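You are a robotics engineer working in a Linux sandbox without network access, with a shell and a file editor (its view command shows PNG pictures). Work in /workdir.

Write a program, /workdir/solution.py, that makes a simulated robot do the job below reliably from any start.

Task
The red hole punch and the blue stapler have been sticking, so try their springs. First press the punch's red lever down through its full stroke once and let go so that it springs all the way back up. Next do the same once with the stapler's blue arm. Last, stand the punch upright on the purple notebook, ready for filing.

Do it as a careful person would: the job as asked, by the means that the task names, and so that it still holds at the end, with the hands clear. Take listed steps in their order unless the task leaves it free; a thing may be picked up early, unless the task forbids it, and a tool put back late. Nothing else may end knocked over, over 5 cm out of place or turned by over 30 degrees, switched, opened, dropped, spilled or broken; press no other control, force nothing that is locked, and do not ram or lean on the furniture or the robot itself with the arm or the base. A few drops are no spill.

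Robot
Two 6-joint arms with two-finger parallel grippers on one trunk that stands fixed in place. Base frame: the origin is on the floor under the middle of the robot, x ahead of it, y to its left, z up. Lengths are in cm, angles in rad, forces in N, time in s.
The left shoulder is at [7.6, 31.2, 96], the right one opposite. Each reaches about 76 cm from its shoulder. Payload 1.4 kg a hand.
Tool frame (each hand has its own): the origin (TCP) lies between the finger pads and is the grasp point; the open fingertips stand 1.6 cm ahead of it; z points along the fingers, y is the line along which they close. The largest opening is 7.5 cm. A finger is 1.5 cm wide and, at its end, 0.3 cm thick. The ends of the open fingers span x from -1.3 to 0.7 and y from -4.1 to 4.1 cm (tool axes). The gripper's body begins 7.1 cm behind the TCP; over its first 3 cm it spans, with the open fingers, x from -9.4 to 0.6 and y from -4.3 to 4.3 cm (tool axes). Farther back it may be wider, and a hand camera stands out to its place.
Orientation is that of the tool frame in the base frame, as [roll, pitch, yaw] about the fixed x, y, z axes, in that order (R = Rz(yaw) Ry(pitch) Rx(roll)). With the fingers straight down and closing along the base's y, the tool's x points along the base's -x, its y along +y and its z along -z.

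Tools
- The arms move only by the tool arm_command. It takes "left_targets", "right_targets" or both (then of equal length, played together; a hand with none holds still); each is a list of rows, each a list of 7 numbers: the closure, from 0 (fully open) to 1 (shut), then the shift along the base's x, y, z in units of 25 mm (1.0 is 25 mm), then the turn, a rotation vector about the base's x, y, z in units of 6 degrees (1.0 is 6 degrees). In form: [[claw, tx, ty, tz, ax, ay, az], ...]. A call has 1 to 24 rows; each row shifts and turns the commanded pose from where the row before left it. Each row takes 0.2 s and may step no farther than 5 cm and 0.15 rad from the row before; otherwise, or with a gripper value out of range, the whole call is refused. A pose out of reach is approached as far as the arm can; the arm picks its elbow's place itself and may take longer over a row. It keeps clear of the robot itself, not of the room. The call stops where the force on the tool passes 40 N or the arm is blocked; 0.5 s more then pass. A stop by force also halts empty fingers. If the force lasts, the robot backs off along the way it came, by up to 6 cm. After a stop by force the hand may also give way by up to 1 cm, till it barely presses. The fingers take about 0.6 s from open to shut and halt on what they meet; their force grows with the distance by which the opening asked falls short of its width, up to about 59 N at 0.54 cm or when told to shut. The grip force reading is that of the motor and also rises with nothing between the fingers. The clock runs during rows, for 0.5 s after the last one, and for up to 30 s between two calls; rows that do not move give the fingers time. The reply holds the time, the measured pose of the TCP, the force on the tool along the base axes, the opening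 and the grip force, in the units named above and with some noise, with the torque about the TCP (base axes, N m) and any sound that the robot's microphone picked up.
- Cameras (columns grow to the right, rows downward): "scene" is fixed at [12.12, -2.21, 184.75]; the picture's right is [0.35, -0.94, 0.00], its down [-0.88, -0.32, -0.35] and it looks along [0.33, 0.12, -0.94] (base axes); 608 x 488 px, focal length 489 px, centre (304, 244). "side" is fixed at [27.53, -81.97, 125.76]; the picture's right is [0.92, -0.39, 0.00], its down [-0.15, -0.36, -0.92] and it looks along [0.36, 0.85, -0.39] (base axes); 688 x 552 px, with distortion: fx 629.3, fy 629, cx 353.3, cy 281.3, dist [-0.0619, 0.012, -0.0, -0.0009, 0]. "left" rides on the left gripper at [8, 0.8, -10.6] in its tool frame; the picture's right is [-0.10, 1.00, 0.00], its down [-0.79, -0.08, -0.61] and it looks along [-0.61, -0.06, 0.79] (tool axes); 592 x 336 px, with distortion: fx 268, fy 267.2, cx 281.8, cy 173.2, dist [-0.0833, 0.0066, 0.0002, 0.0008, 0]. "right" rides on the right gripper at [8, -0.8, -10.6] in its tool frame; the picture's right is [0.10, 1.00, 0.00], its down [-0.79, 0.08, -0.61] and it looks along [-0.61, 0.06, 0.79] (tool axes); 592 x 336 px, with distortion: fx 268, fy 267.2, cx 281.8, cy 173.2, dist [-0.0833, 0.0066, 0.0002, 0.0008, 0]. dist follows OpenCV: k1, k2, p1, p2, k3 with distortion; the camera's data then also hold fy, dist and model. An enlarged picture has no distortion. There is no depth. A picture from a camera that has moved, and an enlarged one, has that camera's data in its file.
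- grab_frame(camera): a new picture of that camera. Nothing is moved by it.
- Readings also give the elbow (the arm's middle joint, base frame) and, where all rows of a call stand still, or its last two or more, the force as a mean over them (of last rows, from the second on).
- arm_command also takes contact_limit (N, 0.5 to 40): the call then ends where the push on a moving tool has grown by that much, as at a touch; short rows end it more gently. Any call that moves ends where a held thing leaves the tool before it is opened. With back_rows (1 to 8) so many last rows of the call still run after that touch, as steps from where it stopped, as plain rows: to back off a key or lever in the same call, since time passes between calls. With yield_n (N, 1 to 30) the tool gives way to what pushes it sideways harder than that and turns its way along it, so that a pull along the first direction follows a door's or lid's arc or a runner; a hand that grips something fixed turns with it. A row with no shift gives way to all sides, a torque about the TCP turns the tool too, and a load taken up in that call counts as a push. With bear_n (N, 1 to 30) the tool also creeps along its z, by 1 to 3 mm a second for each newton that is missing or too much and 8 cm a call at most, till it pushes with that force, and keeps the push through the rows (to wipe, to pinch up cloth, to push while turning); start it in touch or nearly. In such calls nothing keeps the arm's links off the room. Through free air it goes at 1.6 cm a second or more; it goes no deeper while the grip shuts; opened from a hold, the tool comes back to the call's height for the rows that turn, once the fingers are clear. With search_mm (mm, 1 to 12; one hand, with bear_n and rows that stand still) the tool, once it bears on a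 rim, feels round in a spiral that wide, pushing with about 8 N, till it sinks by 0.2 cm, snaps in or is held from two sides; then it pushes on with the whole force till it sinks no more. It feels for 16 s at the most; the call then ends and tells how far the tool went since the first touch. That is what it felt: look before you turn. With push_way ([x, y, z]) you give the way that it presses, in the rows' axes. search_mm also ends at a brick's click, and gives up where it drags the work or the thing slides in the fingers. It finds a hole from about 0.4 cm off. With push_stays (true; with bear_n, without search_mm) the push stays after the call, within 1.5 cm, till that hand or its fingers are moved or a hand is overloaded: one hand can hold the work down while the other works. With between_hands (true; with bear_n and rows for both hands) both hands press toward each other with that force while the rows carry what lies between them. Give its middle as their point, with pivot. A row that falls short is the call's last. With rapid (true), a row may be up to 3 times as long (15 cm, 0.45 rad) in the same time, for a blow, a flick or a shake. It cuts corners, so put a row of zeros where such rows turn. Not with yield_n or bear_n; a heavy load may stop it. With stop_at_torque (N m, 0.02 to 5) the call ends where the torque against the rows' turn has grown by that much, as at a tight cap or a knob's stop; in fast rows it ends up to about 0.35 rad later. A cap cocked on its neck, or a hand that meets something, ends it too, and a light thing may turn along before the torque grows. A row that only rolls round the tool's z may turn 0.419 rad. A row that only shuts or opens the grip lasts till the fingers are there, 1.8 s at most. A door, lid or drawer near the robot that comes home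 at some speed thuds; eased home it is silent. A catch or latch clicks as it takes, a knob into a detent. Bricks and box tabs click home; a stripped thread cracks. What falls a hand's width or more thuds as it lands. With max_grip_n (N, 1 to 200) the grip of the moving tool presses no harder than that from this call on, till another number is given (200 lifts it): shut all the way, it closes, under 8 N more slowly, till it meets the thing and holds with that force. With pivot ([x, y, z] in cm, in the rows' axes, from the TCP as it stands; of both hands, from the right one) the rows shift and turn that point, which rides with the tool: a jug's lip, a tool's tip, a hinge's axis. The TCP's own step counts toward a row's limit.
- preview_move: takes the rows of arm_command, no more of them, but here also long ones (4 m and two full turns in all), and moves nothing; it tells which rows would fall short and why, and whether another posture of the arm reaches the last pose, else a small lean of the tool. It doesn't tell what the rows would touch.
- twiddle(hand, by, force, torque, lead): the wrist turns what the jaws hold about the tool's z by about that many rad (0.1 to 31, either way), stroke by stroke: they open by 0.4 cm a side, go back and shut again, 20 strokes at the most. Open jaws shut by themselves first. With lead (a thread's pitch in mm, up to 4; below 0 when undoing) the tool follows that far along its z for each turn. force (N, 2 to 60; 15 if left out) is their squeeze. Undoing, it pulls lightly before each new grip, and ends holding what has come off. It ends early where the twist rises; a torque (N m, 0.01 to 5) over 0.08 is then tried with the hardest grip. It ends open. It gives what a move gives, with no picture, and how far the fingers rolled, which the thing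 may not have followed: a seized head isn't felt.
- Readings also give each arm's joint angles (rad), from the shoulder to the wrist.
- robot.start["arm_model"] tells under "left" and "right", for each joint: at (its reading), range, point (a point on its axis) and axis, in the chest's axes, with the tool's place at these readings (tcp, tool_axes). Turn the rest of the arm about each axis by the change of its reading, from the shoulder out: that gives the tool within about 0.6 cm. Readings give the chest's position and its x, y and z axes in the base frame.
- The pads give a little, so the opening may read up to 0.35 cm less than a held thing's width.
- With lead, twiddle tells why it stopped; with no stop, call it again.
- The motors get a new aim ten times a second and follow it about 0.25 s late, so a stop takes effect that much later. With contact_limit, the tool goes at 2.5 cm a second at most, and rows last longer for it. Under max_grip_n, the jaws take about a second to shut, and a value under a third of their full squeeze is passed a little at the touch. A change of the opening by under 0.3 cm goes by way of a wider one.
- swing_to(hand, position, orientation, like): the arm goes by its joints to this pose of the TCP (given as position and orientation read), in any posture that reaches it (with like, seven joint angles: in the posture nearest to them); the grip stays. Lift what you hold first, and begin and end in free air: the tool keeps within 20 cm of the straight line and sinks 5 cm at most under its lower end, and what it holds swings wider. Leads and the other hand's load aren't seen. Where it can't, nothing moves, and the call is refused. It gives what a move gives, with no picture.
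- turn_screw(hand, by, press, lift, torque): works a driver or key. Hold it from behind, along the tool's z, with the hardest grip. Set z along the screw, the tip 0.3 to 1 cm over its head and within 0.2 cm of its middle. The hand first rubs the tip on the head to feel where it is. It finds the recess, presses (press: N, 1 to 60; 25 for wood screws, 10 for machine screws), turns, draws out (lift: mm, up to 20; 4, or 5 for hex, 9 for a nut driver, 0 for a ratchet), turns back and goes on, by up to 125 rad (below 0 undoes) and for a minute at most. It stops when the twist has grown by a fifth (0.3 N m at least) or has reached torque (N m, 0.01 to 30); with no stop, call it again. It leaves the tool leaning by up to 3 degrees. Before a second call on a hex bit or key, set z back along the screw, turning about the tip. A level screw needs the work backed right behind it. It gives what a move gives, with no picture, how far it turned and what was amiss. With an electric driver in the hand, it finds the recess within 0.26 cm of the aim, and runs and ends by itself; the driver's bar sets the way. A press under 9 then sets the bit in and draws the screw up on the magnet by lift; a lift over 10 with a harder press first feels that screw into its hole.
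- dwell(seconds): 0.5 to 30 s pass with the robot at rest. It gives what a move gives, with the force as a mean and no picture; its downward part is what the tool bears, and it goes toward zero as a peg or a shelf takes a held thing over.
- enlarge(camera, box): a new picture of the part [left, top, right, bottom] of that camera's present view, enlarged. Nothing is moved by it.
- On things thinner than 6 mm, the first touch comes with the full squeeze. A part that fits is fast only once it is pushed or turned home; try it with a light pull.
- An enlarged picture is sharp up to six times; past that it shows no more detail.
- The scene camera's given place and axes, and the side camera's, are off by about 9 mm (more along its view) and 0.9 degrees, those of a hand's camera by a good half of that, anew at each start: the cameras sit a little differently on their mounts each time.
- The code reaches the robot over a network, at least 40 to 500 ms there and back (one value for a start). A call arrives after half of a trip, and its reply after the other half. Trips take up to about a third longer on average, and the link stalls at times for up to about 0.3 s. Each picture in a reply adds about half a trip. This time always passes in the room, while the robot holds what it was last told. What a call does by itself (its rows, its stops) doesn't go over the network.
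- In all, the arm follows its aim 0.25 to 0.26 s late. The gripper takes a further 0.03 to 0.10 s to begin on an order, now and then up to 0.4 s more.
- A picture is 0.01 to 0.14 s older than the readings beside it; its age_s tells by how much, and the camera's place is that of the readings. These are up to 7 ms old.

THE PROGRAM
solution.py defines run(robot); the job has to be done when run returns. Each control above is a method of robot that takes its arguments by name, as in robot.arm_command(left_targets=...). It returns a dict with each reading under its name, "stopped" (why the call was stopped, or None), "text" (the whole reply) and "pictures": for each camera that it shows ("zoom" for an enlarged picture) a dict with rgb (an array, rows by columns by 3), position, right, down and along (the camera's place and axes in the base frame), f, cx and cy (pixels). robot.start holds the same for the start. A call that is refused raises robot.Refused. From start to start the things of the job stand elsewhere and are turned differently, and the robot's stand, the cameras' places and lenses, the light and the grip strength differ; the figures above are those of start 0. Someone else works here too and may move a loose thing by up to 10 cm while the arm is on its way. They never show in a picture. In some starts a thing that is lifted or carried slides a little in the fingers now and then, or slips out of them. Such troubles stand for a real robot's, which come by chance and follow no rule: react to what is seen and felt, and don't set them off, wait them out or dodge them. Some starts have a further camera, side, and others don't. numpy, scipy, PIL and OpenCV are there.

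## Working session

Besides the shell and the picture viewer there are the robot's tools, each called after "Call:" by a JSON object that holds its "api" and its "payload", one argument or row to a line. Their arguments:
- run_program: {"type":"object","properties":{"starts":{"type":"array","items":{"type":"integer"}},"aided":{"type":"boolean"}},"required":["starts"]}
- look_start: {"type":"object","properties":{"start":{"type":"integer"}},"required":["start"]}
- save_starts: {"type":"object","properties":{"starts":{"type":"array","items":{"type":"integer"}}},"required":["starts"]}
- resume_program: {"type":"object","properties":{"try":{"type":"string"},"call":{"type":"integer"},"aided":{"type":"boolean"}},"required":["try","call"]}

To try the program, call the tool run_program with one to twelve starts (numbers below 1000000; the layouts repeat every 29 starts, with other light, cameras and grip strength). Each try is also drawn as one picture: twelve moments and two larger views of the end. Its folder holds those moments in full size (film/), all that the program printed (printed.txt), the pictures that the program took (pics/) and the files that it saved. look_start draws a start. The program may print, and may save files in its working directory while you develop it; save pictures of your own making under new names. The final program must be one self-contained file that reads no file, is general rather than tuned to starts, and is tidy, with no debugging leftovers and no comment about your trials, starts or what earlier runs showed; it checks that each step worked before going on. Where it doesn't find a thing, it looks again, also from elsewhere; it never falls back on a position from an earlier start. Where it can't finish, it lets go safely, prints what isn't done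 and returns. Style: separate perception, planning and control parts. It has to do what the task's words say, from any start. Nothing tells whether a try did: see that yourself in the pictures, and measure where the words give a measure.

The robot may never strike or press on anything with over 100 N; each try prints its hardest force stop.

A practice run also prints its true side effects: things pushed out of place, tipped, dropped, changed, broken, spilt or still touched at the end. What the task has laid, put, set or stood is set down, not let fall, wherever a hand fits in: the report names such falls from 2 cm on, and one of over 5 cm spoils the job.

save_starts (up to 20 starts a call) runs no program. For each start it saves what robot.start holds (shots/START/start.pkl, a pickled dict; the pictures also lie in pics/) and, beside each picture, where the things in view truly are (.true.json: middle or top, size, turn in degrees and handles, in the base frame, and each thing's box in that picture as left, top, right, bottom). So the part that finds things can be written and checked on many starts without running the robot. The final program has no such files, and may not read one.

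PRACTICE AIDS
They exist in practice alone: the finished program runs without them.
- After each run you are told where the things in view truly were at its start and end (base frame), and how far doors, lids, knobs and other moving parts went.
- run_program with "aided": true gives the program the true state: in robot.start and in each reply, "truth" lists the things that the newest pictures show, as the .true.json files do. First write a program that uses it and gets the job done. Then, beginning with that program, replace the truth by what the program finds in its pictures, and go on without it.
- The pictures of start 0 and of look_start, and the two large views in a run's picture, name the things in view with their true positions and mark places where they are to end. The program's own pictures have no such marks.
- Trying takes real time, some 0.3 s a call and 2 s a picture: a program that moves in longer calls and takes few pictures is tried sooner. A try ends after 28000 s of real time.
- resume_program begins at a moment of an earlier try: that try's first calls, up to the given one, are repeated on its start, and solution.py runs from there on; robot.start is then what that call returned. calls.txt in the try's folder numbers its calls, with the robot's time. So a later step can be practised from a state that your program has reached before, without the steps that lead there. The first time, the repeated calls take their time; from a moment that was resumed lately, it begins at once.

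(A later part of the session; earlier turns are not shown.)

```bash
cd /workdir && cat src/e_task.py
```

```text
# ============================================================================ the job

ATTEMPTS = 6


class Job:
    """The steps of the job, each with its looks before and its checks after."""

    def __init__(self, robot):
        self.rig = Rig(robot)
        self.arms = {side: Arm(self.rig, side) for side in SIDES}
        self.fixed_cameras = [name for name in ("scene", "side") if name in robot.start["pictures"]]
        self.grasps = lever_grasps()
        self.offsets = []
        self.scene = None

    # ---------------------------------------------------------------- looking

    def park(self, back=0.0):
        for arm in self.arms.values():
            arm.park(back)

    def viewpoints(self):
        """Views of the top, as (fixed camera or None, view), from one place after another."""
        for back in (0.0, 8.0):
            self.park(back)
            for camera in self.fixed_cameras:
                yield camera, View(self.rig.picture(camera))
        for arm in self.arms.values():
            arm.swing(pose(pointing(0, 65 * DEG), (36, 0.6 * arm.kinematics.points[0, 1], TOP_HEIGHT + 22)))
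            view = arm.look()
            arm.park()
            yield None, view

    def survey(self, focus):
        """Find the three things afresh, the one in focus from an enlarged picture."""
        found, overview = {}, None
        for camera, view in self.viewpoints():
            overview = view if camera == "scene" else overview
            for shape in (shape for shape in THINGS if shape not in found):
                clear = view.without(found[PUNCH]) if shape is NOTEBOOK and PUNCH in found else view
                rough = spot(clear, shape)
                if rough is None:
                    continue
                if camera and shape is focus:
                    clear = View(self.rig.enlarged(camera, view, rough.position + 3 * Z, 14))
                thing = locate(clear, rough)
                if thing.match > GOOD_MATCH:
                    found[shape] = thing
            if len(found) == len(THINGS):
                self.scene = Scene(overview, list(found.values()))
                self.scene.offset = np.median(self.offsets, 0) if self.offsets else np.zeros(3)
                return self.scene
        raise GiveUp("cannot find the " + " or the ".join(shape.name for shape in THINGS if shape not in found))

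    def sight(self, arm, thing, doubt=CLOSE_DOUBT):
        """The thing as the hand's camera shows it; a setback if it is not about where expected."""
        found = Outline(arm.look(), thing.shape, thing.position).fit(replace(thing, skew=arm.skew), doubt)
        if found.match < GOOD_MATCH - 0.1:
            raise Setback(f"the {thing.shape.name} is not to be seen where it was")
        if (np.linalg.norm(found.position - thing.position) > 1.5 + doubt.place
                or abs(wrap(found.yaw - thing.yaw)) > 15 * DEG):
            raise Setback(f"the {thing.shape.name} has been moved")
        arm.skew = found.skew
        return found

    def first_sight(self, arm, shape):
        """The first close look at a thing, which also tells how far off the scene camera is."""
        found = self.sight(arm, self.scene[shape], FIRST_DOUBT)
        self.offsets.append((found.position - self.scene.things[shape].position) * (1, 1, 0))
        return found

    def plan(self, choose, failure):
        """A plan that takes the clutter to be high or, failing that, low."""
        kinematics = {side: arm.kinematics for side, arm in self.arms.items()}
        for height in CLUTTER_HEIGHTS:
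            chosen = choose(Planner(kinematics, self.grasps, self.scene, height))
            if chosen is not None:
                return chosen
        raise Setback(failure)

    # ---------------------------------------------------------------- pressing

    def lever_share(self, arm, thing):
        """How much of its stroke the lever is seen to be down."""
        outline, stroke = Outline(arm.look(), thing.shape, thing.position), thing.shape.stroke
        fits = [outline.fit(replace(thing, angle=angle, skew=arm.skew), CLOSE_DOUBT._replace(lever=stroke / 3))
                for angle in (0, stroke)]
        return min(fits, key=lambda fit: fit.cost).angle / stroke

    def stroke(self, arm, thing):
        """Push the lever to its stop. A push that may have got there is never given a second time."""
        shape, arrived = thing.shape, False
        bottom = apply(thing.pose @ shape.swing(shape.stroke), shape.button)
        try:
            for least, most in ((4, shape.press_force), (shape.press_force, shape.press_force + 6)):
                for _ in arm.bear_down(least, most):
                    off = arm.tip - bottom
                    if off[2] < -1.3 or np.linalg.norm(off[:2]) > 2.2:
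                        raise Setback(f"the fingers came off the {shape.name}")
                    arrived |= off[2] < 0.4 and arm.force[2] > 0.55 * shape.press_force
                if self.lever_share(arm, thing) > 0.75:
                    return
            raise Setback(f"the {shape.name} did not give way")
        except Setback:
            if not arrived:
                raise

    def press(self, shape):
        """Press a lever through its stroke once, and let go."""
        thing = self.survey(shape)[shape]
        side, rotation = self.plan(lambda planner: planner.press(shape), f"cannot reach the {shape.name}")
        arm = self.arms[side]
        arm.swing(lookout(thing, rotation))
        thing = self.first_sight(arm, shape)
        arm.set_opening(0)
        ready = pose(rotation, apply(thing.pose, shape.button) + 3.5 * Z - rotation @ FINGERTIP)
        arm.move(ready, within=1.2)
        thing = self.sight(arm, thing)
        try:
            arm.touch(apply(thing.pose, shape.button))
            self.sight(arm, thing)
            self.stroke(arm, thing)
        finally:
            with suppress(Setback):
                arm.steer([arm.corrected(shifted(ready, 1.5 * Z))], pace=2.0)
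        with suppress(Setback):
            arm.move(lookout(thing, rotation), within=2.0)
            arm.set_opening(FULL_OPENING)
        if all(self.lever_share(arm, thing) > 0.5 for _ in range(3)):
            raise GiveUp(f"the {shape.name} does not spring back")

    # ---------------------------------------------------------------- moving the punch

    def approach(self, arm, grasp):
        """Bring the open fingers to just before the lever's edge, by sight."""
        arm.swing(self.scene[PUNCH].pose @ grasp.hover)
        punch = self.first_sight(arm, PUNCH)
        arm.set_opening(grasp.opening)
        for distance, within in ((STANDOFF, 0.8), (3.8, 0.4)):
            arm.move(punch.pose @ grasp.backed(distance), within)
            punch = self.sight(arm, punch)
        return punch

    def slide(self, arm, grasp, route):
        """Wedge the lever lightly between the fingers and slide the punch along the top."""
        punch = self.approach(arm, grasp)
        try:
            arm.move(punch.pose @ grasp.entry, pace=1.2)
            hold = np.linalg.inv(route[0]) @ arm.pose
            arm.set_opening(0, squeeze=WEDGE_SQUEEZE)
            if arm.opening < HELD_WIDTHS[0]:
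                raise Setback("the lever is not between the fingers")
            arm.set_opening(max(arm.opening - 0.35, 0), squeeze=WEDGE_SQUEEZE)
            arm.steer([shifted(place @ hold, 1.5 * Z) for place in route] + [shifted(route[-1] @ hold, -0.5 * Z)], 1.0)
        finally:
            arm.let_go(grasp)

    def travel(self, arm, stations):
        """Take the punch along these hand poses, a few at a time, checking its height and that it is held."""
        for first in range(0, len(stations), 3):
            leg = stations[first:first + 3]
            arm.follow(leg, pace=2.5)
            if arm.holds and arm.pose[2, 3] < leg[-1][2, 3] - 1.2:
                arm.move(leg[-1], within=1.0, pace=2.0)
            if not arm.holds:
                raise Setback("the punch slipped out of the fingers")

    def look_past_load(self, arm, grasp):
        """The notebook, or None, and the grasp as it now is, from a look past the held punch."""
        view = arm.look()
        load = find_held(view, arm.pose @ np.linalg.inv(grasp.held))
        book = find_near(view.without(load), replace(self.scene[NOTEBOOK], skew=arm.skew))
        if load.match > GOOD_MATCH:
            held = np.linalg.inv(load.pose) @ view.skewed(load.skew) @ np.linalg.inv(view.pose) @ arm.pose
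            grasp = replace(grasp, held=held)
        return book, grasp

    def set_on_notebook(self, arm, grasp, goal):
        """From above the goal, make sure of the notebook, and set the punch down on it."""
        carry_height = arm.pose[2, 3]
        for _ in range(3):
            book, seen_grasp = self.look_past_load(arm, grasp)
            if book is None:
                break
            shift = book.position - self.scene[NOTEBOOK].position
            if np.linalg.norm(shift[:2]) < 3.0:
                arm.skew, goal, grasp = book.skew, shifted(goal, shift), seen_grasp
                break
            self.scene[NOTEBOOK] = replace(book, position=book.position - shift[2] * Z)
            goal = self.plan(lambda planner: planner.best_place(arm.side, grasp)[1], "cannot reach the notebook")
            above = goal @ grasp.held
            arm.move(shifted(above, (carry_height - above[2, 3]) * Z), within=1.0, pace=2.0)
        arm.move(shifted(goal @ grasp.held, 5.0 * Z), within=1.0, pace=2.0)
        arm.lower()

    def carry(self, arm, grasp, route):
        """Pinch the lever, lift the punch, take it along its route and set it down."""
        punch = self.approach(arm, grasp)
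        way = [place @ grasp.held for place in route[1:-1]]
        lifted = shifted(punch.pose @ grasp.held, (route[0][2, 3] - punch.position[2]) * Z)
        try:
            arm.move(punch.pose @ grasp.entry, pace=1.2)
            arm.set_opening(0, stages=3)
            if not arm.holds:
                raise Setback("the fingers did not close on the lever")
            if grasp.steepness:
                arm.nudge((3 + 12 * np.sin(grasp.steepness)) * Z, pace=1.5)
            arm.move(lifted, within=1.0, pace=2.0)
            self.travel(arm, way)
            self.set_on_notebook(arm, grasp, route[-1])
        except Setback:
            if arm.holds:
                self.put_back(arm, [lifted, *way])
            raise
        finally:
            arm.let_go(grasp)

    def put_back(self, arm, stations):
        """Take the held punch back the way it came, and set it down where it stood."""
        nearest = np.argmin([np.linalg.norm((station - arm.pose)[:2, 3]) for station in stations])
        with suppress(Setback):
            if nearest:
                arm.rise(stations[0][2, 3] - 1)
                self.travel(arm, stations[nearest::-1])
        arm.lower()

    def shelved(self):
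        """Whether the punch stands on the notebook."""
        scene = self.survey(PUNCH)
        return scene[NOTEBOOK].covers(scene[PUNCH].footprint(-0.6), margin=1.0).all()

    def shelve(self):
        """Bring the punch onto the notebook, in as many moves as its place and facing call for."""
        for _ in range(ATTEMPTS):
            if self.shelved():
                return
            move = self.plan(Planner.transfer, "there is no clear way to take hold of the punch")
            (self.carry if move.grasp.firm else self.slide)(self.arms[move.side], move.grasp, move.route)
        raise Setback("the punch is not on the notebook yet")

    def persist(self, step, *arguments):
        """Do a step, trying anew after each setback."""
        for attempt in range(1, ATTEMPTS + 1):
            try:
                return step(*arguments)
            except Setback as setback:
                if attempt == ATTEMPTS:
                    raise GiveUp(str(setback)) from None
                print(f"Trying again: {setback}")


def run(robot):
    job = Job(robot)
    steps = [("press the punch's lever", job.press, PUNCH), ("press the stapler's arm", job.press, STAPLER),
             ("stand the punch on the notebook", job.shelve)]
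    for index, (_, *step) in enumerate(steps):
        try:
            job.persist(*step)
        except GiveUp as reason:
            with suppress(Setback):
                job.park()
            print(f"Not done ({reason}): " + "; ".join(name for name, *_ in steps[index:]))
            return
    print("Done.")
```

```bash
cd /workdir && cat src/d_control.py
```

```text
# ============================================================================ control

ROW_SHIFT, ROW_TURN, MOST_ROWS = 2.5, 6 * DEG, 24
SAFE_HEIGHT = TOP_HEIGHT + 18
HELD_WIDTHS = (0.3, 1.6)
BLOCKED_FORCE = 28.0
FULL_SQUEEZE, WEDGE_SQUEEZE = 200, 12


class Rig:
    """The robot and its newest readings."""

    def __init__(self, robot):
        self.robot, self.readings = robot, dict(robot.start)

    def call(self, control, **arguments):
        try:
            reply = getattr(self.robot, control)(**arguments)
        except self.robot.Refused as refusal:
            raise Setback(f"{control} was refused: {refusal}") from None
        self.readings.update(reply)
        for side in SIDES:
            if f"{side}_mean force" in reply:
                self.readings[f"{side}_wrist_force"] = reply[f"{side}_mean force"]
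        return reply

    def picture(self, camera):
        return self.call("grab_frame", camera=camera)["pictures"][camera]

    def enlarged(self, camera, view, point, radius):
        """A closer picture of what lies round a point of this view."""
        size = np.array(view.hidden.shape[::-1])
        half = radius * view.pixels_per_cm(point)
        middle = np.clip(view.project(point), half, size - half)
        box = np.r_[middle - half, middle + half].round().astype(int).tolist()
        return self.call("enlarge", camera=camera, box=box)["pictures"]["zoom"]


class Arm:
    """One arm with its gripper and camera. Its joints are soft, so moves go by the readings."""

    def __init__(self, rig, side):
        self.rig, self.side = rig, side
        self.kinematics = Kinematics(rig.readings, side)
        self.command = self.pose
        self.closure = 0.0
        self.skew = np.zeros(3)
        self.mount = np.zeros(3)
        self.open_views = [View(rig.readings["pictures"][side], self.pose, FULL_OPENING)]
        self.parked = False

    def reading(self, name):
        return np.array(self.rig.readings[f"{self.side}_{name}"])

    @property
    def pose(self):
        return pose(Rotation.from_euler("xyz", self.reading("orientation")).as_matrix(), self.reading("position"))

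    @property
    def tip(self):
        return apply(self.pose, FINGERTIP)

    @property
    def opening(self):
        return float(self.reading("gripper_width"))

    @property
    def force(self):
        return self.reading("wrist_force")

    @property
    def holds(self):
        return self.closure == 1 and HELD_WIDTHS[0] < self.opening < HELD_WIDTHS[1]

    def look(self):
        """A view from the hand's camera; open fingers in it also tell how the camera is mounted."""
        picture = self.rig.picture(self.side)
        if self.opening > FULL_OPENING - 0.1:
            self.open_views.append(View(picture, self.pose, FULL_OPENING))
            mount = mount_shift(self.open_views)
            self.mount = self.mount if mount is None else mount
        return View(picture, self.pose, self.opening, self.mount)

    def rows(self, shift, rotation=np.zeros(3), pace=3.0):
        count = int(np.ceil(max(np.linalg.norm(shift) / pace, np.linalg.norm(rotation) / 0.11, 1)))
        return [[self.closure, *(shift / count / ROW_SHIFT), *(rotation / count / ROW_TURN)]] * count

    def play(self, rows, **options):
        """Play the rows. An arm that only stalls in its own friction just leaves the rest undone."""
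        self.parked = False
        for first in range(0, len(rows), MOST_ROWS):
            targets = np.array(rows[first:first + MOST_ROWS], float)
            stopped = self.rig.call("arm_command", **{f"{self.side}_targets": targets.tolist()}, **options)["stopped"]
            if stopped:
                self.command = self.pose
                if "blocked" in stopped and np.linalg.norm(self.force) < BLOCKED_FORCE:
                    return
                raise Setback(f"the {self.side} arm stopped: {stopped}")
            for row in targets:
                self.command = pose(Rotation.from_rotvec(row[4:] * ROW_TURN).as_matrix() @ self.command[:3, :3],
                                    self.command[:3, 3] + row[1:4] * ROW_SHIFT)

    def steer(self, commands, pace=3.0):
        """Lead the command itself through these poses, whatever the readings are."""
        stations = [self.command, *commands]
        self.play([row for leg in zip(stations, stations[1:]) for row in self.rows(*gap(*leg), pace)])

    def nudge(self, shift, pace=3.0):
        """Shift the command, and rest long enough for a steady force reading."""
        self.play(self.rows(np.asarray(shift, float), pace=pace) + self.rows(np.zeros(3)) * 2)

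    def corrected(self, goal):
        """The reading at which the hand truly has this pose."""
        return pose(Rotation.from_rotvec(-self.skew).as_matrix() @ goal[:3, :3], goal[:3, 3])

    def follow(self, goals, pace=3.0):
        stations = [self.pose] + [self.corrected(goal) for goal in goals]
        self.play([row for leg in zip(stations, stations[1:]) for row in self.rows(*gap(*leg), pace)])

    def move(self, goal, within=0.35, pace=3.0):
        """Go straight to a pose, and make up for what friction and sag leave over."""
        for _ in range(6):
            self.follow([goal], pace)
            shift, rotation = gap(self.pose, self.corrected(goal))
            if np.linalg.norm(shift) < within and np.linalg.norm(rotation) < within / 8:
                return
            if np.linalg.norm(self.force) > BLOCKED_FORCE:
                break
        if np.linalg.norm(shift) > within + 1.0:
            raise Setback(f"the {self.side} hand did not get where it was sent")

    def swing(self, goal):
        """Go by the joints to a pose in free air."""
        self.parked, self.skew = False, np.zeros(3)
        angles = self.kinematics.solve(goal[None])[0][0]
        stopped = self.rig.call("swing_to", hand=self.side, position=goal[:3, 3].tolist(),
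                                orientation=Rotation.from_matrix(goal[:3, :3]).as_euler("xyz").tolist(),
                                like=np.insert(angles, 2, 0).tolist())["stopped"]
        self.command = self.pose if stopped else goal
        if stopped:
            raise Setback(f"the {self.side} arm stopped: {stopped}")

    def set_opening(self, opening, stages=1, squeeze=FULL_SQUEEZE):
        rows = []
        for self.closure in np.linspace(self.closure, 1 - opening / FULL_OPENING, stages + 1)[1:]:
            rows += self.rows(np.zeros(3))
        self.play(rows + self.rows(np.zeros(3)) * 2, max_grip_n=squeeze)

    def rise(self, height):
        """Go straight up to at least this height, however hard the hand was pressing."""
        for _ in range(4):
            missing = height - self.pose[2, 3]
            if missing > 0:
                self.nudge((missing + 1.5 + max(self.pose[2, 3] - self.command[2, 3], 0)) * Z)

    def park(self, back=0.0):
        """Take the hand out of the way, and out of the scene camera's view of the top."""
        if not self.parked or back:
            self.rise(SAFE_HEIGHT - 3)
            place = np.array([22 - back, np.sign(self.kinematics.points[0, 1]) * (52 + back), TOP_HEIGHT + 20])
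            self.swing(pose(pointing(self.kinematics.bearing(place), 75 * DEG), place))
            if self.closure:
                self.set_opening(FULL_OPENING)
            self.parked = True

    def touch(self, point):
        """Creep down till the fingertips are about to meet this point, keeping right above it."""
        for _ in range(14):
            miss = point - self.tip
            if miss[2] > -0.9:
                return
            aiming = np.linalg.norm(miss[:2]) > 0.2 - 0.2 * miss[2]
            self.nudge([*np.clip(0.7 * miss[:2], -0.8, 0.8), -0.2 if aiming else -0.8])
            if self.force[2] > 7:
                break
        raise Setback(f"the {self.side} hand met something on its way down")

    def bear_down(self, least, most):
        """Push down harder and harder till the fingertips stand still under the full force, yielding at each step."""
        rotation, force = self.pose[:3, :3], least
        for _ in range(30):
            before = self.tip
            self.steer([self.kinematics.pushing(pose(rotation, before - rotation @ FINGERTIP), force)])
            yield
            sunk = before[2] - self.tip[2]
            if force >= most and sunk < 0.12:
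                return
            force = min(force + (2.5 if sunk < 0.3 else 1.0), most)

    def lower(self):
        """Lower what the hand holds till something takes its weight, and ease the arm."""
        sinking, stalls = False, 0
        for _ in range(35):
            before = self.pose[2, 3]
            self.nudge(-0.8 * Z)
            stalls = stalls + 1 if before - self.pose[2, 3] < 0.3 else 0
            sinking |= before - self.pose[2, 3] > 0.55
            if stalls > 1 and sinking or stalls and self.command[2, 3] < self.pose[2, 3] - 0.5:
                break
        self.steer([shifted(self.pose, -0.8 * Z)], pace=1.0)

    def let_go(self, grasp):
        """Open slowly and draw the fingers back off the lever, rising a little."""
        self.set_opening(grasp.opening, stages=5, squeeze=FULL_SQUEEZE if grasp.firm else WEDGE_SQUEEZE)
        back = -self.pose[:3, 2]
        back[2] = max(back[2], 0.2)
        self.steer([shifted(self.pose, 0.5 * Z + share * STANDOFF * back) for share in (0.2, 1)], pace=1.5)
```

```bash
cd /workdir && cat src/c_planning.py
```

```text
# ============================================================================ planning

SIDES = ("left", "right")
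CLUTTER_HEIGHTS = (10.5, 7.0)
PINCH_OPENING = 4.2
WEDGE_DEPTH = 2.4
LEVER_SLOPE, LEVER_THICKNESS = 13 * DEG, 0.9
STANDOFF = 6.5
HOVER = 9.0
IN_FULL_VIEW = np.array([-4.0, 0, 14.5])
JOINT_STIFFNESS = np.array([8000, 8000, 8000, 1000, 1000, 1000])  # N cm per rad
WRIST_LEAN = 14 * DEG


def angle_about(axis, start, end):
    return np.arctan2(np.cross(start, end) @ axis, (start * end).sum(-1) - (start @ axis) * (end @ axis))


def pointing(azimuth, slope, roll=0.0):
    """Orientation of a hand that points this way and down by slope; unrolled, it closes level."""
    return turn(Z, azimuth) @ turn(Y, np.pi / 2 + slope) @ turn(Z, roll)


class Kinematics:
    """Closed-form inverse kinematics of one arm, from the robot's own model of it."""

    JOINTS = [0, 1, 3, 4, 5, 6]

    def __init__(self, start, side):
        model = start["arm_model"][side]
        chest = pose(np.transpose(start["chest axes"]), start["chest position"])
        self.angles, self.limits, points, axes = (np.array(model[key], float)[self.JOINTS]
                                                  for key in ("at", "range", "point", "axis"))
        self.points = apply(chest, points)
        self.axes = [chest[:3, :3] @ unit(axis) for axis in axes]
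        self.tool = chest @ pose(Rotation.from_matrix(np.transpose(model["tool_axes"])).as_matrix(), model["tcp"])
        self.wrist = self.points[5] + self.axes[5] * ((self.points[4] - self.points[5]) @ self.axes[5])

    def solve(self, tools):
        """Joint angles for a stack of poses, and the room left in cm (0.1 rad of a joint counts as 1)."""
        points, axes, across = self.points, self.axes, self.axes[1]
        motion = tools @ np.linalg.inv(self.tool)
        wrist = apply(motion, [self.wrist])[:, 0] - points[0]
        swivel = angle_about(axes[0], self.wrist - points[0], wrist)
        rest = turn(axes[0], -swivel) @ motion[:, :3, :3]
        aim = rest @ axes[5]
        yaw = np.arcsin(np.clip(aim @ across, -1, 1)) - np.arcsin(axes[5] @ across)
        yaw *= np.sign(np.cross(axes[4], axes[5]) @ across)
        pitch = angle_about(across, turn(axes[4], yaw) @ axes[5], aim)
        roll = angle_about(axes[5], axes[4], turn(axes[4], -yaw) @ turn(across, -pitch) @ rest @ axes[4])
        target = (turn(axes[0], -swivel) @ wrist[..., None])[..., 0] + points[0] - points[1]
        target -= turn(across, pitch) @ (self.wrist - points[3])
        upper, fore = points[2] - points[1], points[3] - points[2]
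        a, b, span = np.linalg.norm(upper), np.linalg.norm(fore), np.linalg.norm(target, axis=1)
        bent = angle_about(across, upper, fore)
        elbow = np.sign(bent) * np.arccos(np.clip((span ** 2 - a * a - b * b) / (2 * a * b), -1, 1)) - bent
        shoulder = angle_about(across, upper + turn(across, elbow) @ fore, target)
        changes = np.column_stack([swivel, shoulder, elbow, pitch - shoulder - elbow, yaw, roll])
        middle, half = self.limits.mean(1), np.ptp(self.limits, axis=1) / 2
        off_middle = wrap(self.angles + changes - middle)
        return middle + off_middle, np.minimum(10 * (half - np.abs(off_middle)).min(1), a + b - span)

    def links(self, angles):
        """How each link is moved from the model's pose at these joint angles."""
        turns = [turn_about(turn(axis, change), point)
                 for axis, change, point in zip(self.axes, angles - self.angles, self.points)]
        return list(accumulate(turns, np.matmul))

    def pushing(self, tool, force):
        """The command under which the soft joints push the fingertips down this hard at this pose.

        The push is upright, unless that would strain the wrist; then it leans as far as it must.
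        """
        angles = self.solve(tool[None])[0][0]
        links, tip = self.links(angles), apply(tool, FINGERTIP)
        arms = np.array([tip - apply(link, point) for link, point in zip(links, self.points)])
        axes = np.array([link[:3, :3] @ axis for link, axis in zip(links, self.axes)])
        lean = max(np.arccos(-unit(arms[3])[2]) - WRIST_LEAN, 0)
        push = force * (np.tan(lean) * unit(arms[3] * (1, 1, 0)) - Z)
        return self.links(angles + np.cross(axes, arms) @ push / JOINT_STIFFNESS)[-1] @ self.tool

    def bearing(self, point):
        """Azimuth of a point, seen from the arm's foot."""
        return np.arctan2(*(point - self.points[0])[1::-1])


def lookout(thing, rotation):
    """The pose, in this orientation, from which a hand's camera has the whole thing in view."""
    return pose(rotation, thing.position + 3.5 * Z - rotation @ IN_FULL_VIEW)


@lru_cache
def hand_points(opening):
    """Points all over the hand and its camera, in the tool frame."""
    motor = [[3.3 * np.cos(a) - 4.4, 3.3 * np.sin(a), z] for a in np.arange(8) * np.pi / 4 for z in range(-27, -11, 3)]
    camera = grid((3.5, 6.5, 9, 11.5), (-2.3, 2.3), (-14, -9.5))
    return np.vstack([finger_points(opening, -1), finger_points(opening, 1), RAIL, motor, camera])


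@dataclass(frozen=True, eq=False)
class Grasp:
    """A hold on the edge of the punch's lever, in the punch's frame.

    A firm one has the lever flat between the pads and lifts the punch; its entry may be steeper
    than the pose it is held in, to clear things nearby. Any other stays steep and only wedges the
    lever lightly between the fingers, to slide the punch round on the top.
    """
    entry: np.ndarray
    held: np.ndarray
    opening: float
    steepness: float
    firm: bool
    cost: float

    def backed(self, distance):
        return shifted(self.entry, -distance * self.held[:3, 2])

    @property
    def hover(self):
        """Where the hand comes in from, and first looks at the punch."""
        return shifted(self.backed(STANDOFF), HOVER * Z) if self.firm else shifted(self.backed(STANDOFF + 3), 3 * Z)


def lever_grasp(heading, steepness, roll):
    """The grasp that comes from this far round from the lever's front, and this much steeper than it."""
    normal = turn(X, -LEVER_SLOPE) @ Z
    along = turn(normal, heading) @ np.cross(normal, X)
    x = np.sign(heading) * np.interp(abs(heading) / DEG, (0, 30, 45, 75), (0, 2.2, 3.3, 4.0))
    y = np.interp(abs(heading) / DEG, (0, 45, 90), (-3.5, -3.3, -3.0))
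    place = np.array([x, y, 6.78 - (y + 3.5) * np.tan(LEVER_SLOPE) - 0.005 * x * x])
    flat = np.column_stack([np.cross(normal, along), normal, along])
    steep = flat @ turn(X, steepness)
    if steepness < 30 * DEG:
        return Grasp(pose(steep @ turn(Z, roll), place + 0.8 * np.sin(steepness) * Z), pose(flat @ turn(Z, roll), place),
                     PINCH_OPENING, steepness, True, (heading / DEG / 60) ** 2 + (steepness / DEG / 12) ** 1.5)
    width = WEDGE_DEPTH * np.tan(steepness) + LEVER_THICKNESS / np.cos(steepness)
    edge = place - 1.3 * along - LEVER_THICKNESS / 2 * normal
    entry = pose(steep @ turn(Z, roll), edge + steep @ (0, width / 2, WEDGE_DEPTH - FINGERTIP[2]))
    cost = 1.5 * abs(np.sin(2 * heading)) + (heading / DEG / 100) ** 4 + (steepness / DEG - 35) / 12
    return Grasp(entry, entry, min(width + 2.6, FULL_OPENING), steepness, False, cost)


def lever_grasps():
    """Grasps all round the lever's edge that keep the open hand off the punch."""
    pieces = [ConvexHull(piece).equations for piece in PUNCH.coloured(0) + PUNCH.black + [PUNCH_PINS]]
    grasps = []
    for heading, steepness, roll in product(range(-135, 136, 15), (0, 10, 20, 35, 45, 55), (0, 180)):
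        grasp = lever_grasp(heading * DEG, steepness * DEG, roll * DEG)
        if grasp.firm and abs(heading) > 60:
            continue
        swept = np.vstack([apply(grasp.backed(distance), hand_points(grasp.opening)) for distance in (0, 1, 2, 4)])
        if min((swept @ planes[:, :3].T + planes[:, 3]).max(1).min() for planes in pieces) > 0.55:
            grasps.append(grasp)
    return grasps


@dataclass(frozen=True, eq=False)
class Transfer:
    """One move of the punch: the arm, the grasp, and the punch's poses on the way."""
    side: str
    grasp: Grasp
    route: list


class Planner:
    """Chooses arms and hand poses that are within reach and clear of the scene."""

    def __init__(self, kinematics, grasps, scene, clutter_height):
        self.kinematics, self.grasps, self.scene, self.clutter_height = kinematics, grasps, scene, clutter_height
        self.punch_sole = grid(np.linspace(-5.6, 5.6, 5), np.linspace(-5.1, 5.1, 5), [0])

    def clearance(self, points, obstacles, top=True):
        """For each set of points, its least distance from the clutter, these things and the top."""
        height = points[..., 2] - TOP_HEIGHT
        gaps = [np.maximum(height - self.clutter_height, self.scene.from_clutter(points))]
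        if top:
            gaps.append(np.maximum(height, -self.scene.from_edge(points)))
        for shape in obstacles:
            local = apply(np.linalg.inv(self.scene[shape].pose), points)
            gaps.append((np.abs(local) - np.multiply(shape.size, (0.5, 0.5, 1))).max(-1))
        return np.min(gaps, 0).min(-1)

    def strain(self, side, tools, hand, obstacles=(STAPLER, NOTEBOOK)):
        """A cost for each pose that grows as reach or clearance run short; endless where they fail."""
        room = self.kinematics[side].solve(tools)[1]
        cost, reached = np.full(len(tools), np.inf), room > 1.0
        clear = self.clearance(apply(tools[reached], hand), obstacles)
        shortfall = np.maximum(3.5 - room[reached], 0) ** 2 / 2 + np.maximum(3.0 - clear, 0) ** 2 / 2
        cost[reached] = np.where(clear > 0.8, shortfall, np.inf)
        return cost

    def press(self, shape):
        """The arm, and its hand's orientation, for pressing a lever with the shut fingers."""
        thing = self.scene[shape]
        bottom = apply(thing.pose @ shape.swing(shape.stroke), shape.button)
        hand = hand_points(0)
        hand = hand[hand[:, 2] < -4]
        options = []
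        for side, slope, veer, roll in product(SIDES, range(80, 35, -5), (0, -20, 20), (0, -45, 45, -90, 90)):
            rotation = pointing(self.kinematics[side].bearing(bottom) + veer * DEG, slope * DEG, roll * DEG)
            low = pose(rotation, bottom - rotation @ FINGERTIP)
            cost = self.strain(side, np.array([low, shifted(low, HOVER * Z), lookout(thing, rotation)]), hand, THINGS).max()
            kinematics = self.kinematics[side]
            if cost < np.inf and kinematics.solve(kinematics.pushing(low, shape.press_force + 5)[None])[1] > 0:
                options.append((cost + ((80 - slope) / 12) ** 2 + abs(veer) / 20 + abs(roll) / 30, side, rotation))
        cost, side, rotation = min(options, key=lambda option: option[0], default=(np.inf, None, None))
        return (side, rotation) if np.isfinite(cost) else None

    def grasp_costs(self, side, grasp, places):
        """Cost of coming to the lever, or leaving it, with the punch at each of these poses."""
        costs = np.full(len(places), grasp.cost)
        for tools in (places @ grasp.entry, places @ grasp.backed(STANDOFF), places @ grasp.hover):
            left = np.isfinite(costs)
            if left.any():
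                strain = grasp.cost + self.strain(side, tools[left], hand_points(grasp.opening))
                costs[left] = np.maximum(costs[left], strain)
        return costs

    @cached_property
    def notebook_places(self):
        """Poses of the punch wholly on the notebook, and their costs."""
        book = self.scene[NOTEBOOK]
        places, costs = [], []
        for x, y, yaw in product((-1, 0, 1), (-3, -1.5, 0, 1.5, 3), np.arange(36) * 10 * DEG):
            punch = Thing(PUNCH, apply(book.pose, (x, y, NOTEBOOK.size[2])), yaw)
            if book.covers(punch.footprint(-0.5)).all() and self.scene.from_edge(punch.position) > 4:
                places.append(punch.pose)
                crowding = max(4 - self.scene.from_clutter(punch.footprint(steps=5)).min(), 0)
                costs.append((x * x + y * y / 3 + crowding ** 2 / 2) / 2)
        return np.reshape(places, (-1, 4, 4)), np.array(costs)

    def bare_places(self):
        """Poses of the punch on the bare top around it, and their costs."""
        punch = self.scene[PUNCH]
        spots = (punch.position * (1, 1, 0) + grid(np.arange(-18, 9, 2), np.arange(-16, 17, 2), [TOP_HEIGHT]))
        front = min(self.scene[shape].footprint()[:, 0].min() for shape in THINGS)
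        spots = spots[(self.scene.from_edge(spots) > 6) & (spots[:, 0] > front + 1)]
        places = np.reshape([pose(turn(Z, yaw), spot) for spot in spots for yaw in np.arange(24) * 15 * DEG],
                            (-1, 4, 4))
        clear = self.clearance(apply(places, self.punch_sole), (STAPLER, NOTEBOOK), top=False)
        costs = (np.maximum(3.5 - clear, 0) ** 2 + np.maximum(8 - self.scene.from_edge(places[:, :3, 3]), 0) ** 2) / 3
        return places[clear > 1.5], costs[clear > 1.5]

    def route(self, side, grasp, goal):
        """A clear way of the punch to the goal, as low as may be, or None; only a firm grasp lifts it."""
        punch = self.scene[PUNCH]
        shift, rotation = gap(punch.pose, goal)
        shares = np.linspace(0, 1, 2 + int(np.linalg.norm(shift) / 4 + abs(rotation[2]) / 0.25))
        spots = punch.position + np.outer(shares, shift)
        if grasp.firm and shift[0] < 0:
            spots[:, 0] = punch.position[0] + shift[0] * np.minimum(2.5 * shares, 1)
        for lift in np.arange(3.5, self.clutter_height + 4, 1.5) if grasp.firm else (0,):
            spots[:, 2] = max(punch.position[2], goal[2, 3]) + lift
            way = np.array([pose(turn(Z, punch.yaw + share * rotation[2]), spot) for share, spot in zip(shares, spots)])
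            clear = self.clearance(apply(way, self.punch_sole), (STAPLER, NOTEBOOK), top=False)
            if (clear.min() > (1.4 + lift / 12 if lift else min(clear[0] - 0.3, 1.0))
                    and np.isfinite(self.strain(side, way @ grasp.held, hand_points(grasp.opening))).all()):
                return [*way, goal] if lift else list(way)
        return None

    def first_with_route(self, options):
        """The cheapest of the options (cost, side, grasp, goal) that has a route, as a transfer."""
        for _, side, grasp, goal in sorted((each for each in options if each[0] < np.inf), key=lambda o: o[0])[:80]:
            route = self.route(side, grasp, goal)
            if route:
                return Transfer(side, grasp, route)
        return None

    def best_place(self, side, grasp):
        """Cost and pose of the best place on the notebook for a punch held this way."""
        places, costs = self.notebook_places
        costs = costs + self.grasp_costs(side, replace(grasp, entry=grasp.held, cost=0.0), places)
        return (costs.min(), places[costs.argmin()]) if np.isfinite(costs).any() else (np.inf, None)

    def transfer(self):
        """The next move: a lift onto the notebook, or else a slide to where that can be done."""
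        start = self.scene[PUNCH].pose
        bare, bare_costs = self.bare_places()
        lifts, wedges, onward = [], [], np.full(len(bare), np.inf)
        for side, grasp in product(SIDES, self.grasps):
            pick = self.grasp_costs(side, grasp, start[None])[0]
            if not grasp.firm:
                wedges.append((pick, side, grasp))
            elif pick < np.inf or grasp.steepness < 15 * DEG:
                cost, goal = self.best_place(side, grasp)
                lifts.append((pick + cost, side, grasp, goal))
                if cost < np.inf:
                    onward = np.minimum(onward, cost + self.grasp_costs(side, grasp, bare))
        ready = np.flatnonzero(onward < np.inf)
        for k in np.flatnonzero(onward == np.inf) if len(ready) else ():
            onward[k] = 12 + np.min(onward[ready] + 4 * self.effort(bare[k], bare[ready]))
        slides = []
        for pick, side, grasp in sorted(wedges, key=lambda each: each[0])[:25]:
            if pick < np.inf:
                costs = pick + bare_costs + self.effort(start, bare) + onward
                costs += self.grasp_costs(side, replace(grasp, cost=0.0), bare)
                slides += [(costs[k], side, grasp, bare[k]) for k in np.argsort(costs)[:8]]
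        bar = 3 + min((option[0] for option in slides), default=np.inf)
        return (self.first_with_route([option for option in lifts if option[0] < bar])
                or self.first_with_route(slides) or self.first_with_route(lifts))

    @staticmethod
    def effort(start, goals):
        """A cost for shifting and turning the punch from one pose to each of the others."""
        turned = np.abs(angle_about(Z, start[:3, 0], goals[:, :3, 0]))
        return np.linalg.norm(goals[:, :3, 3] - start[:3, 3], axis=1) / 20 + turned / 2
```

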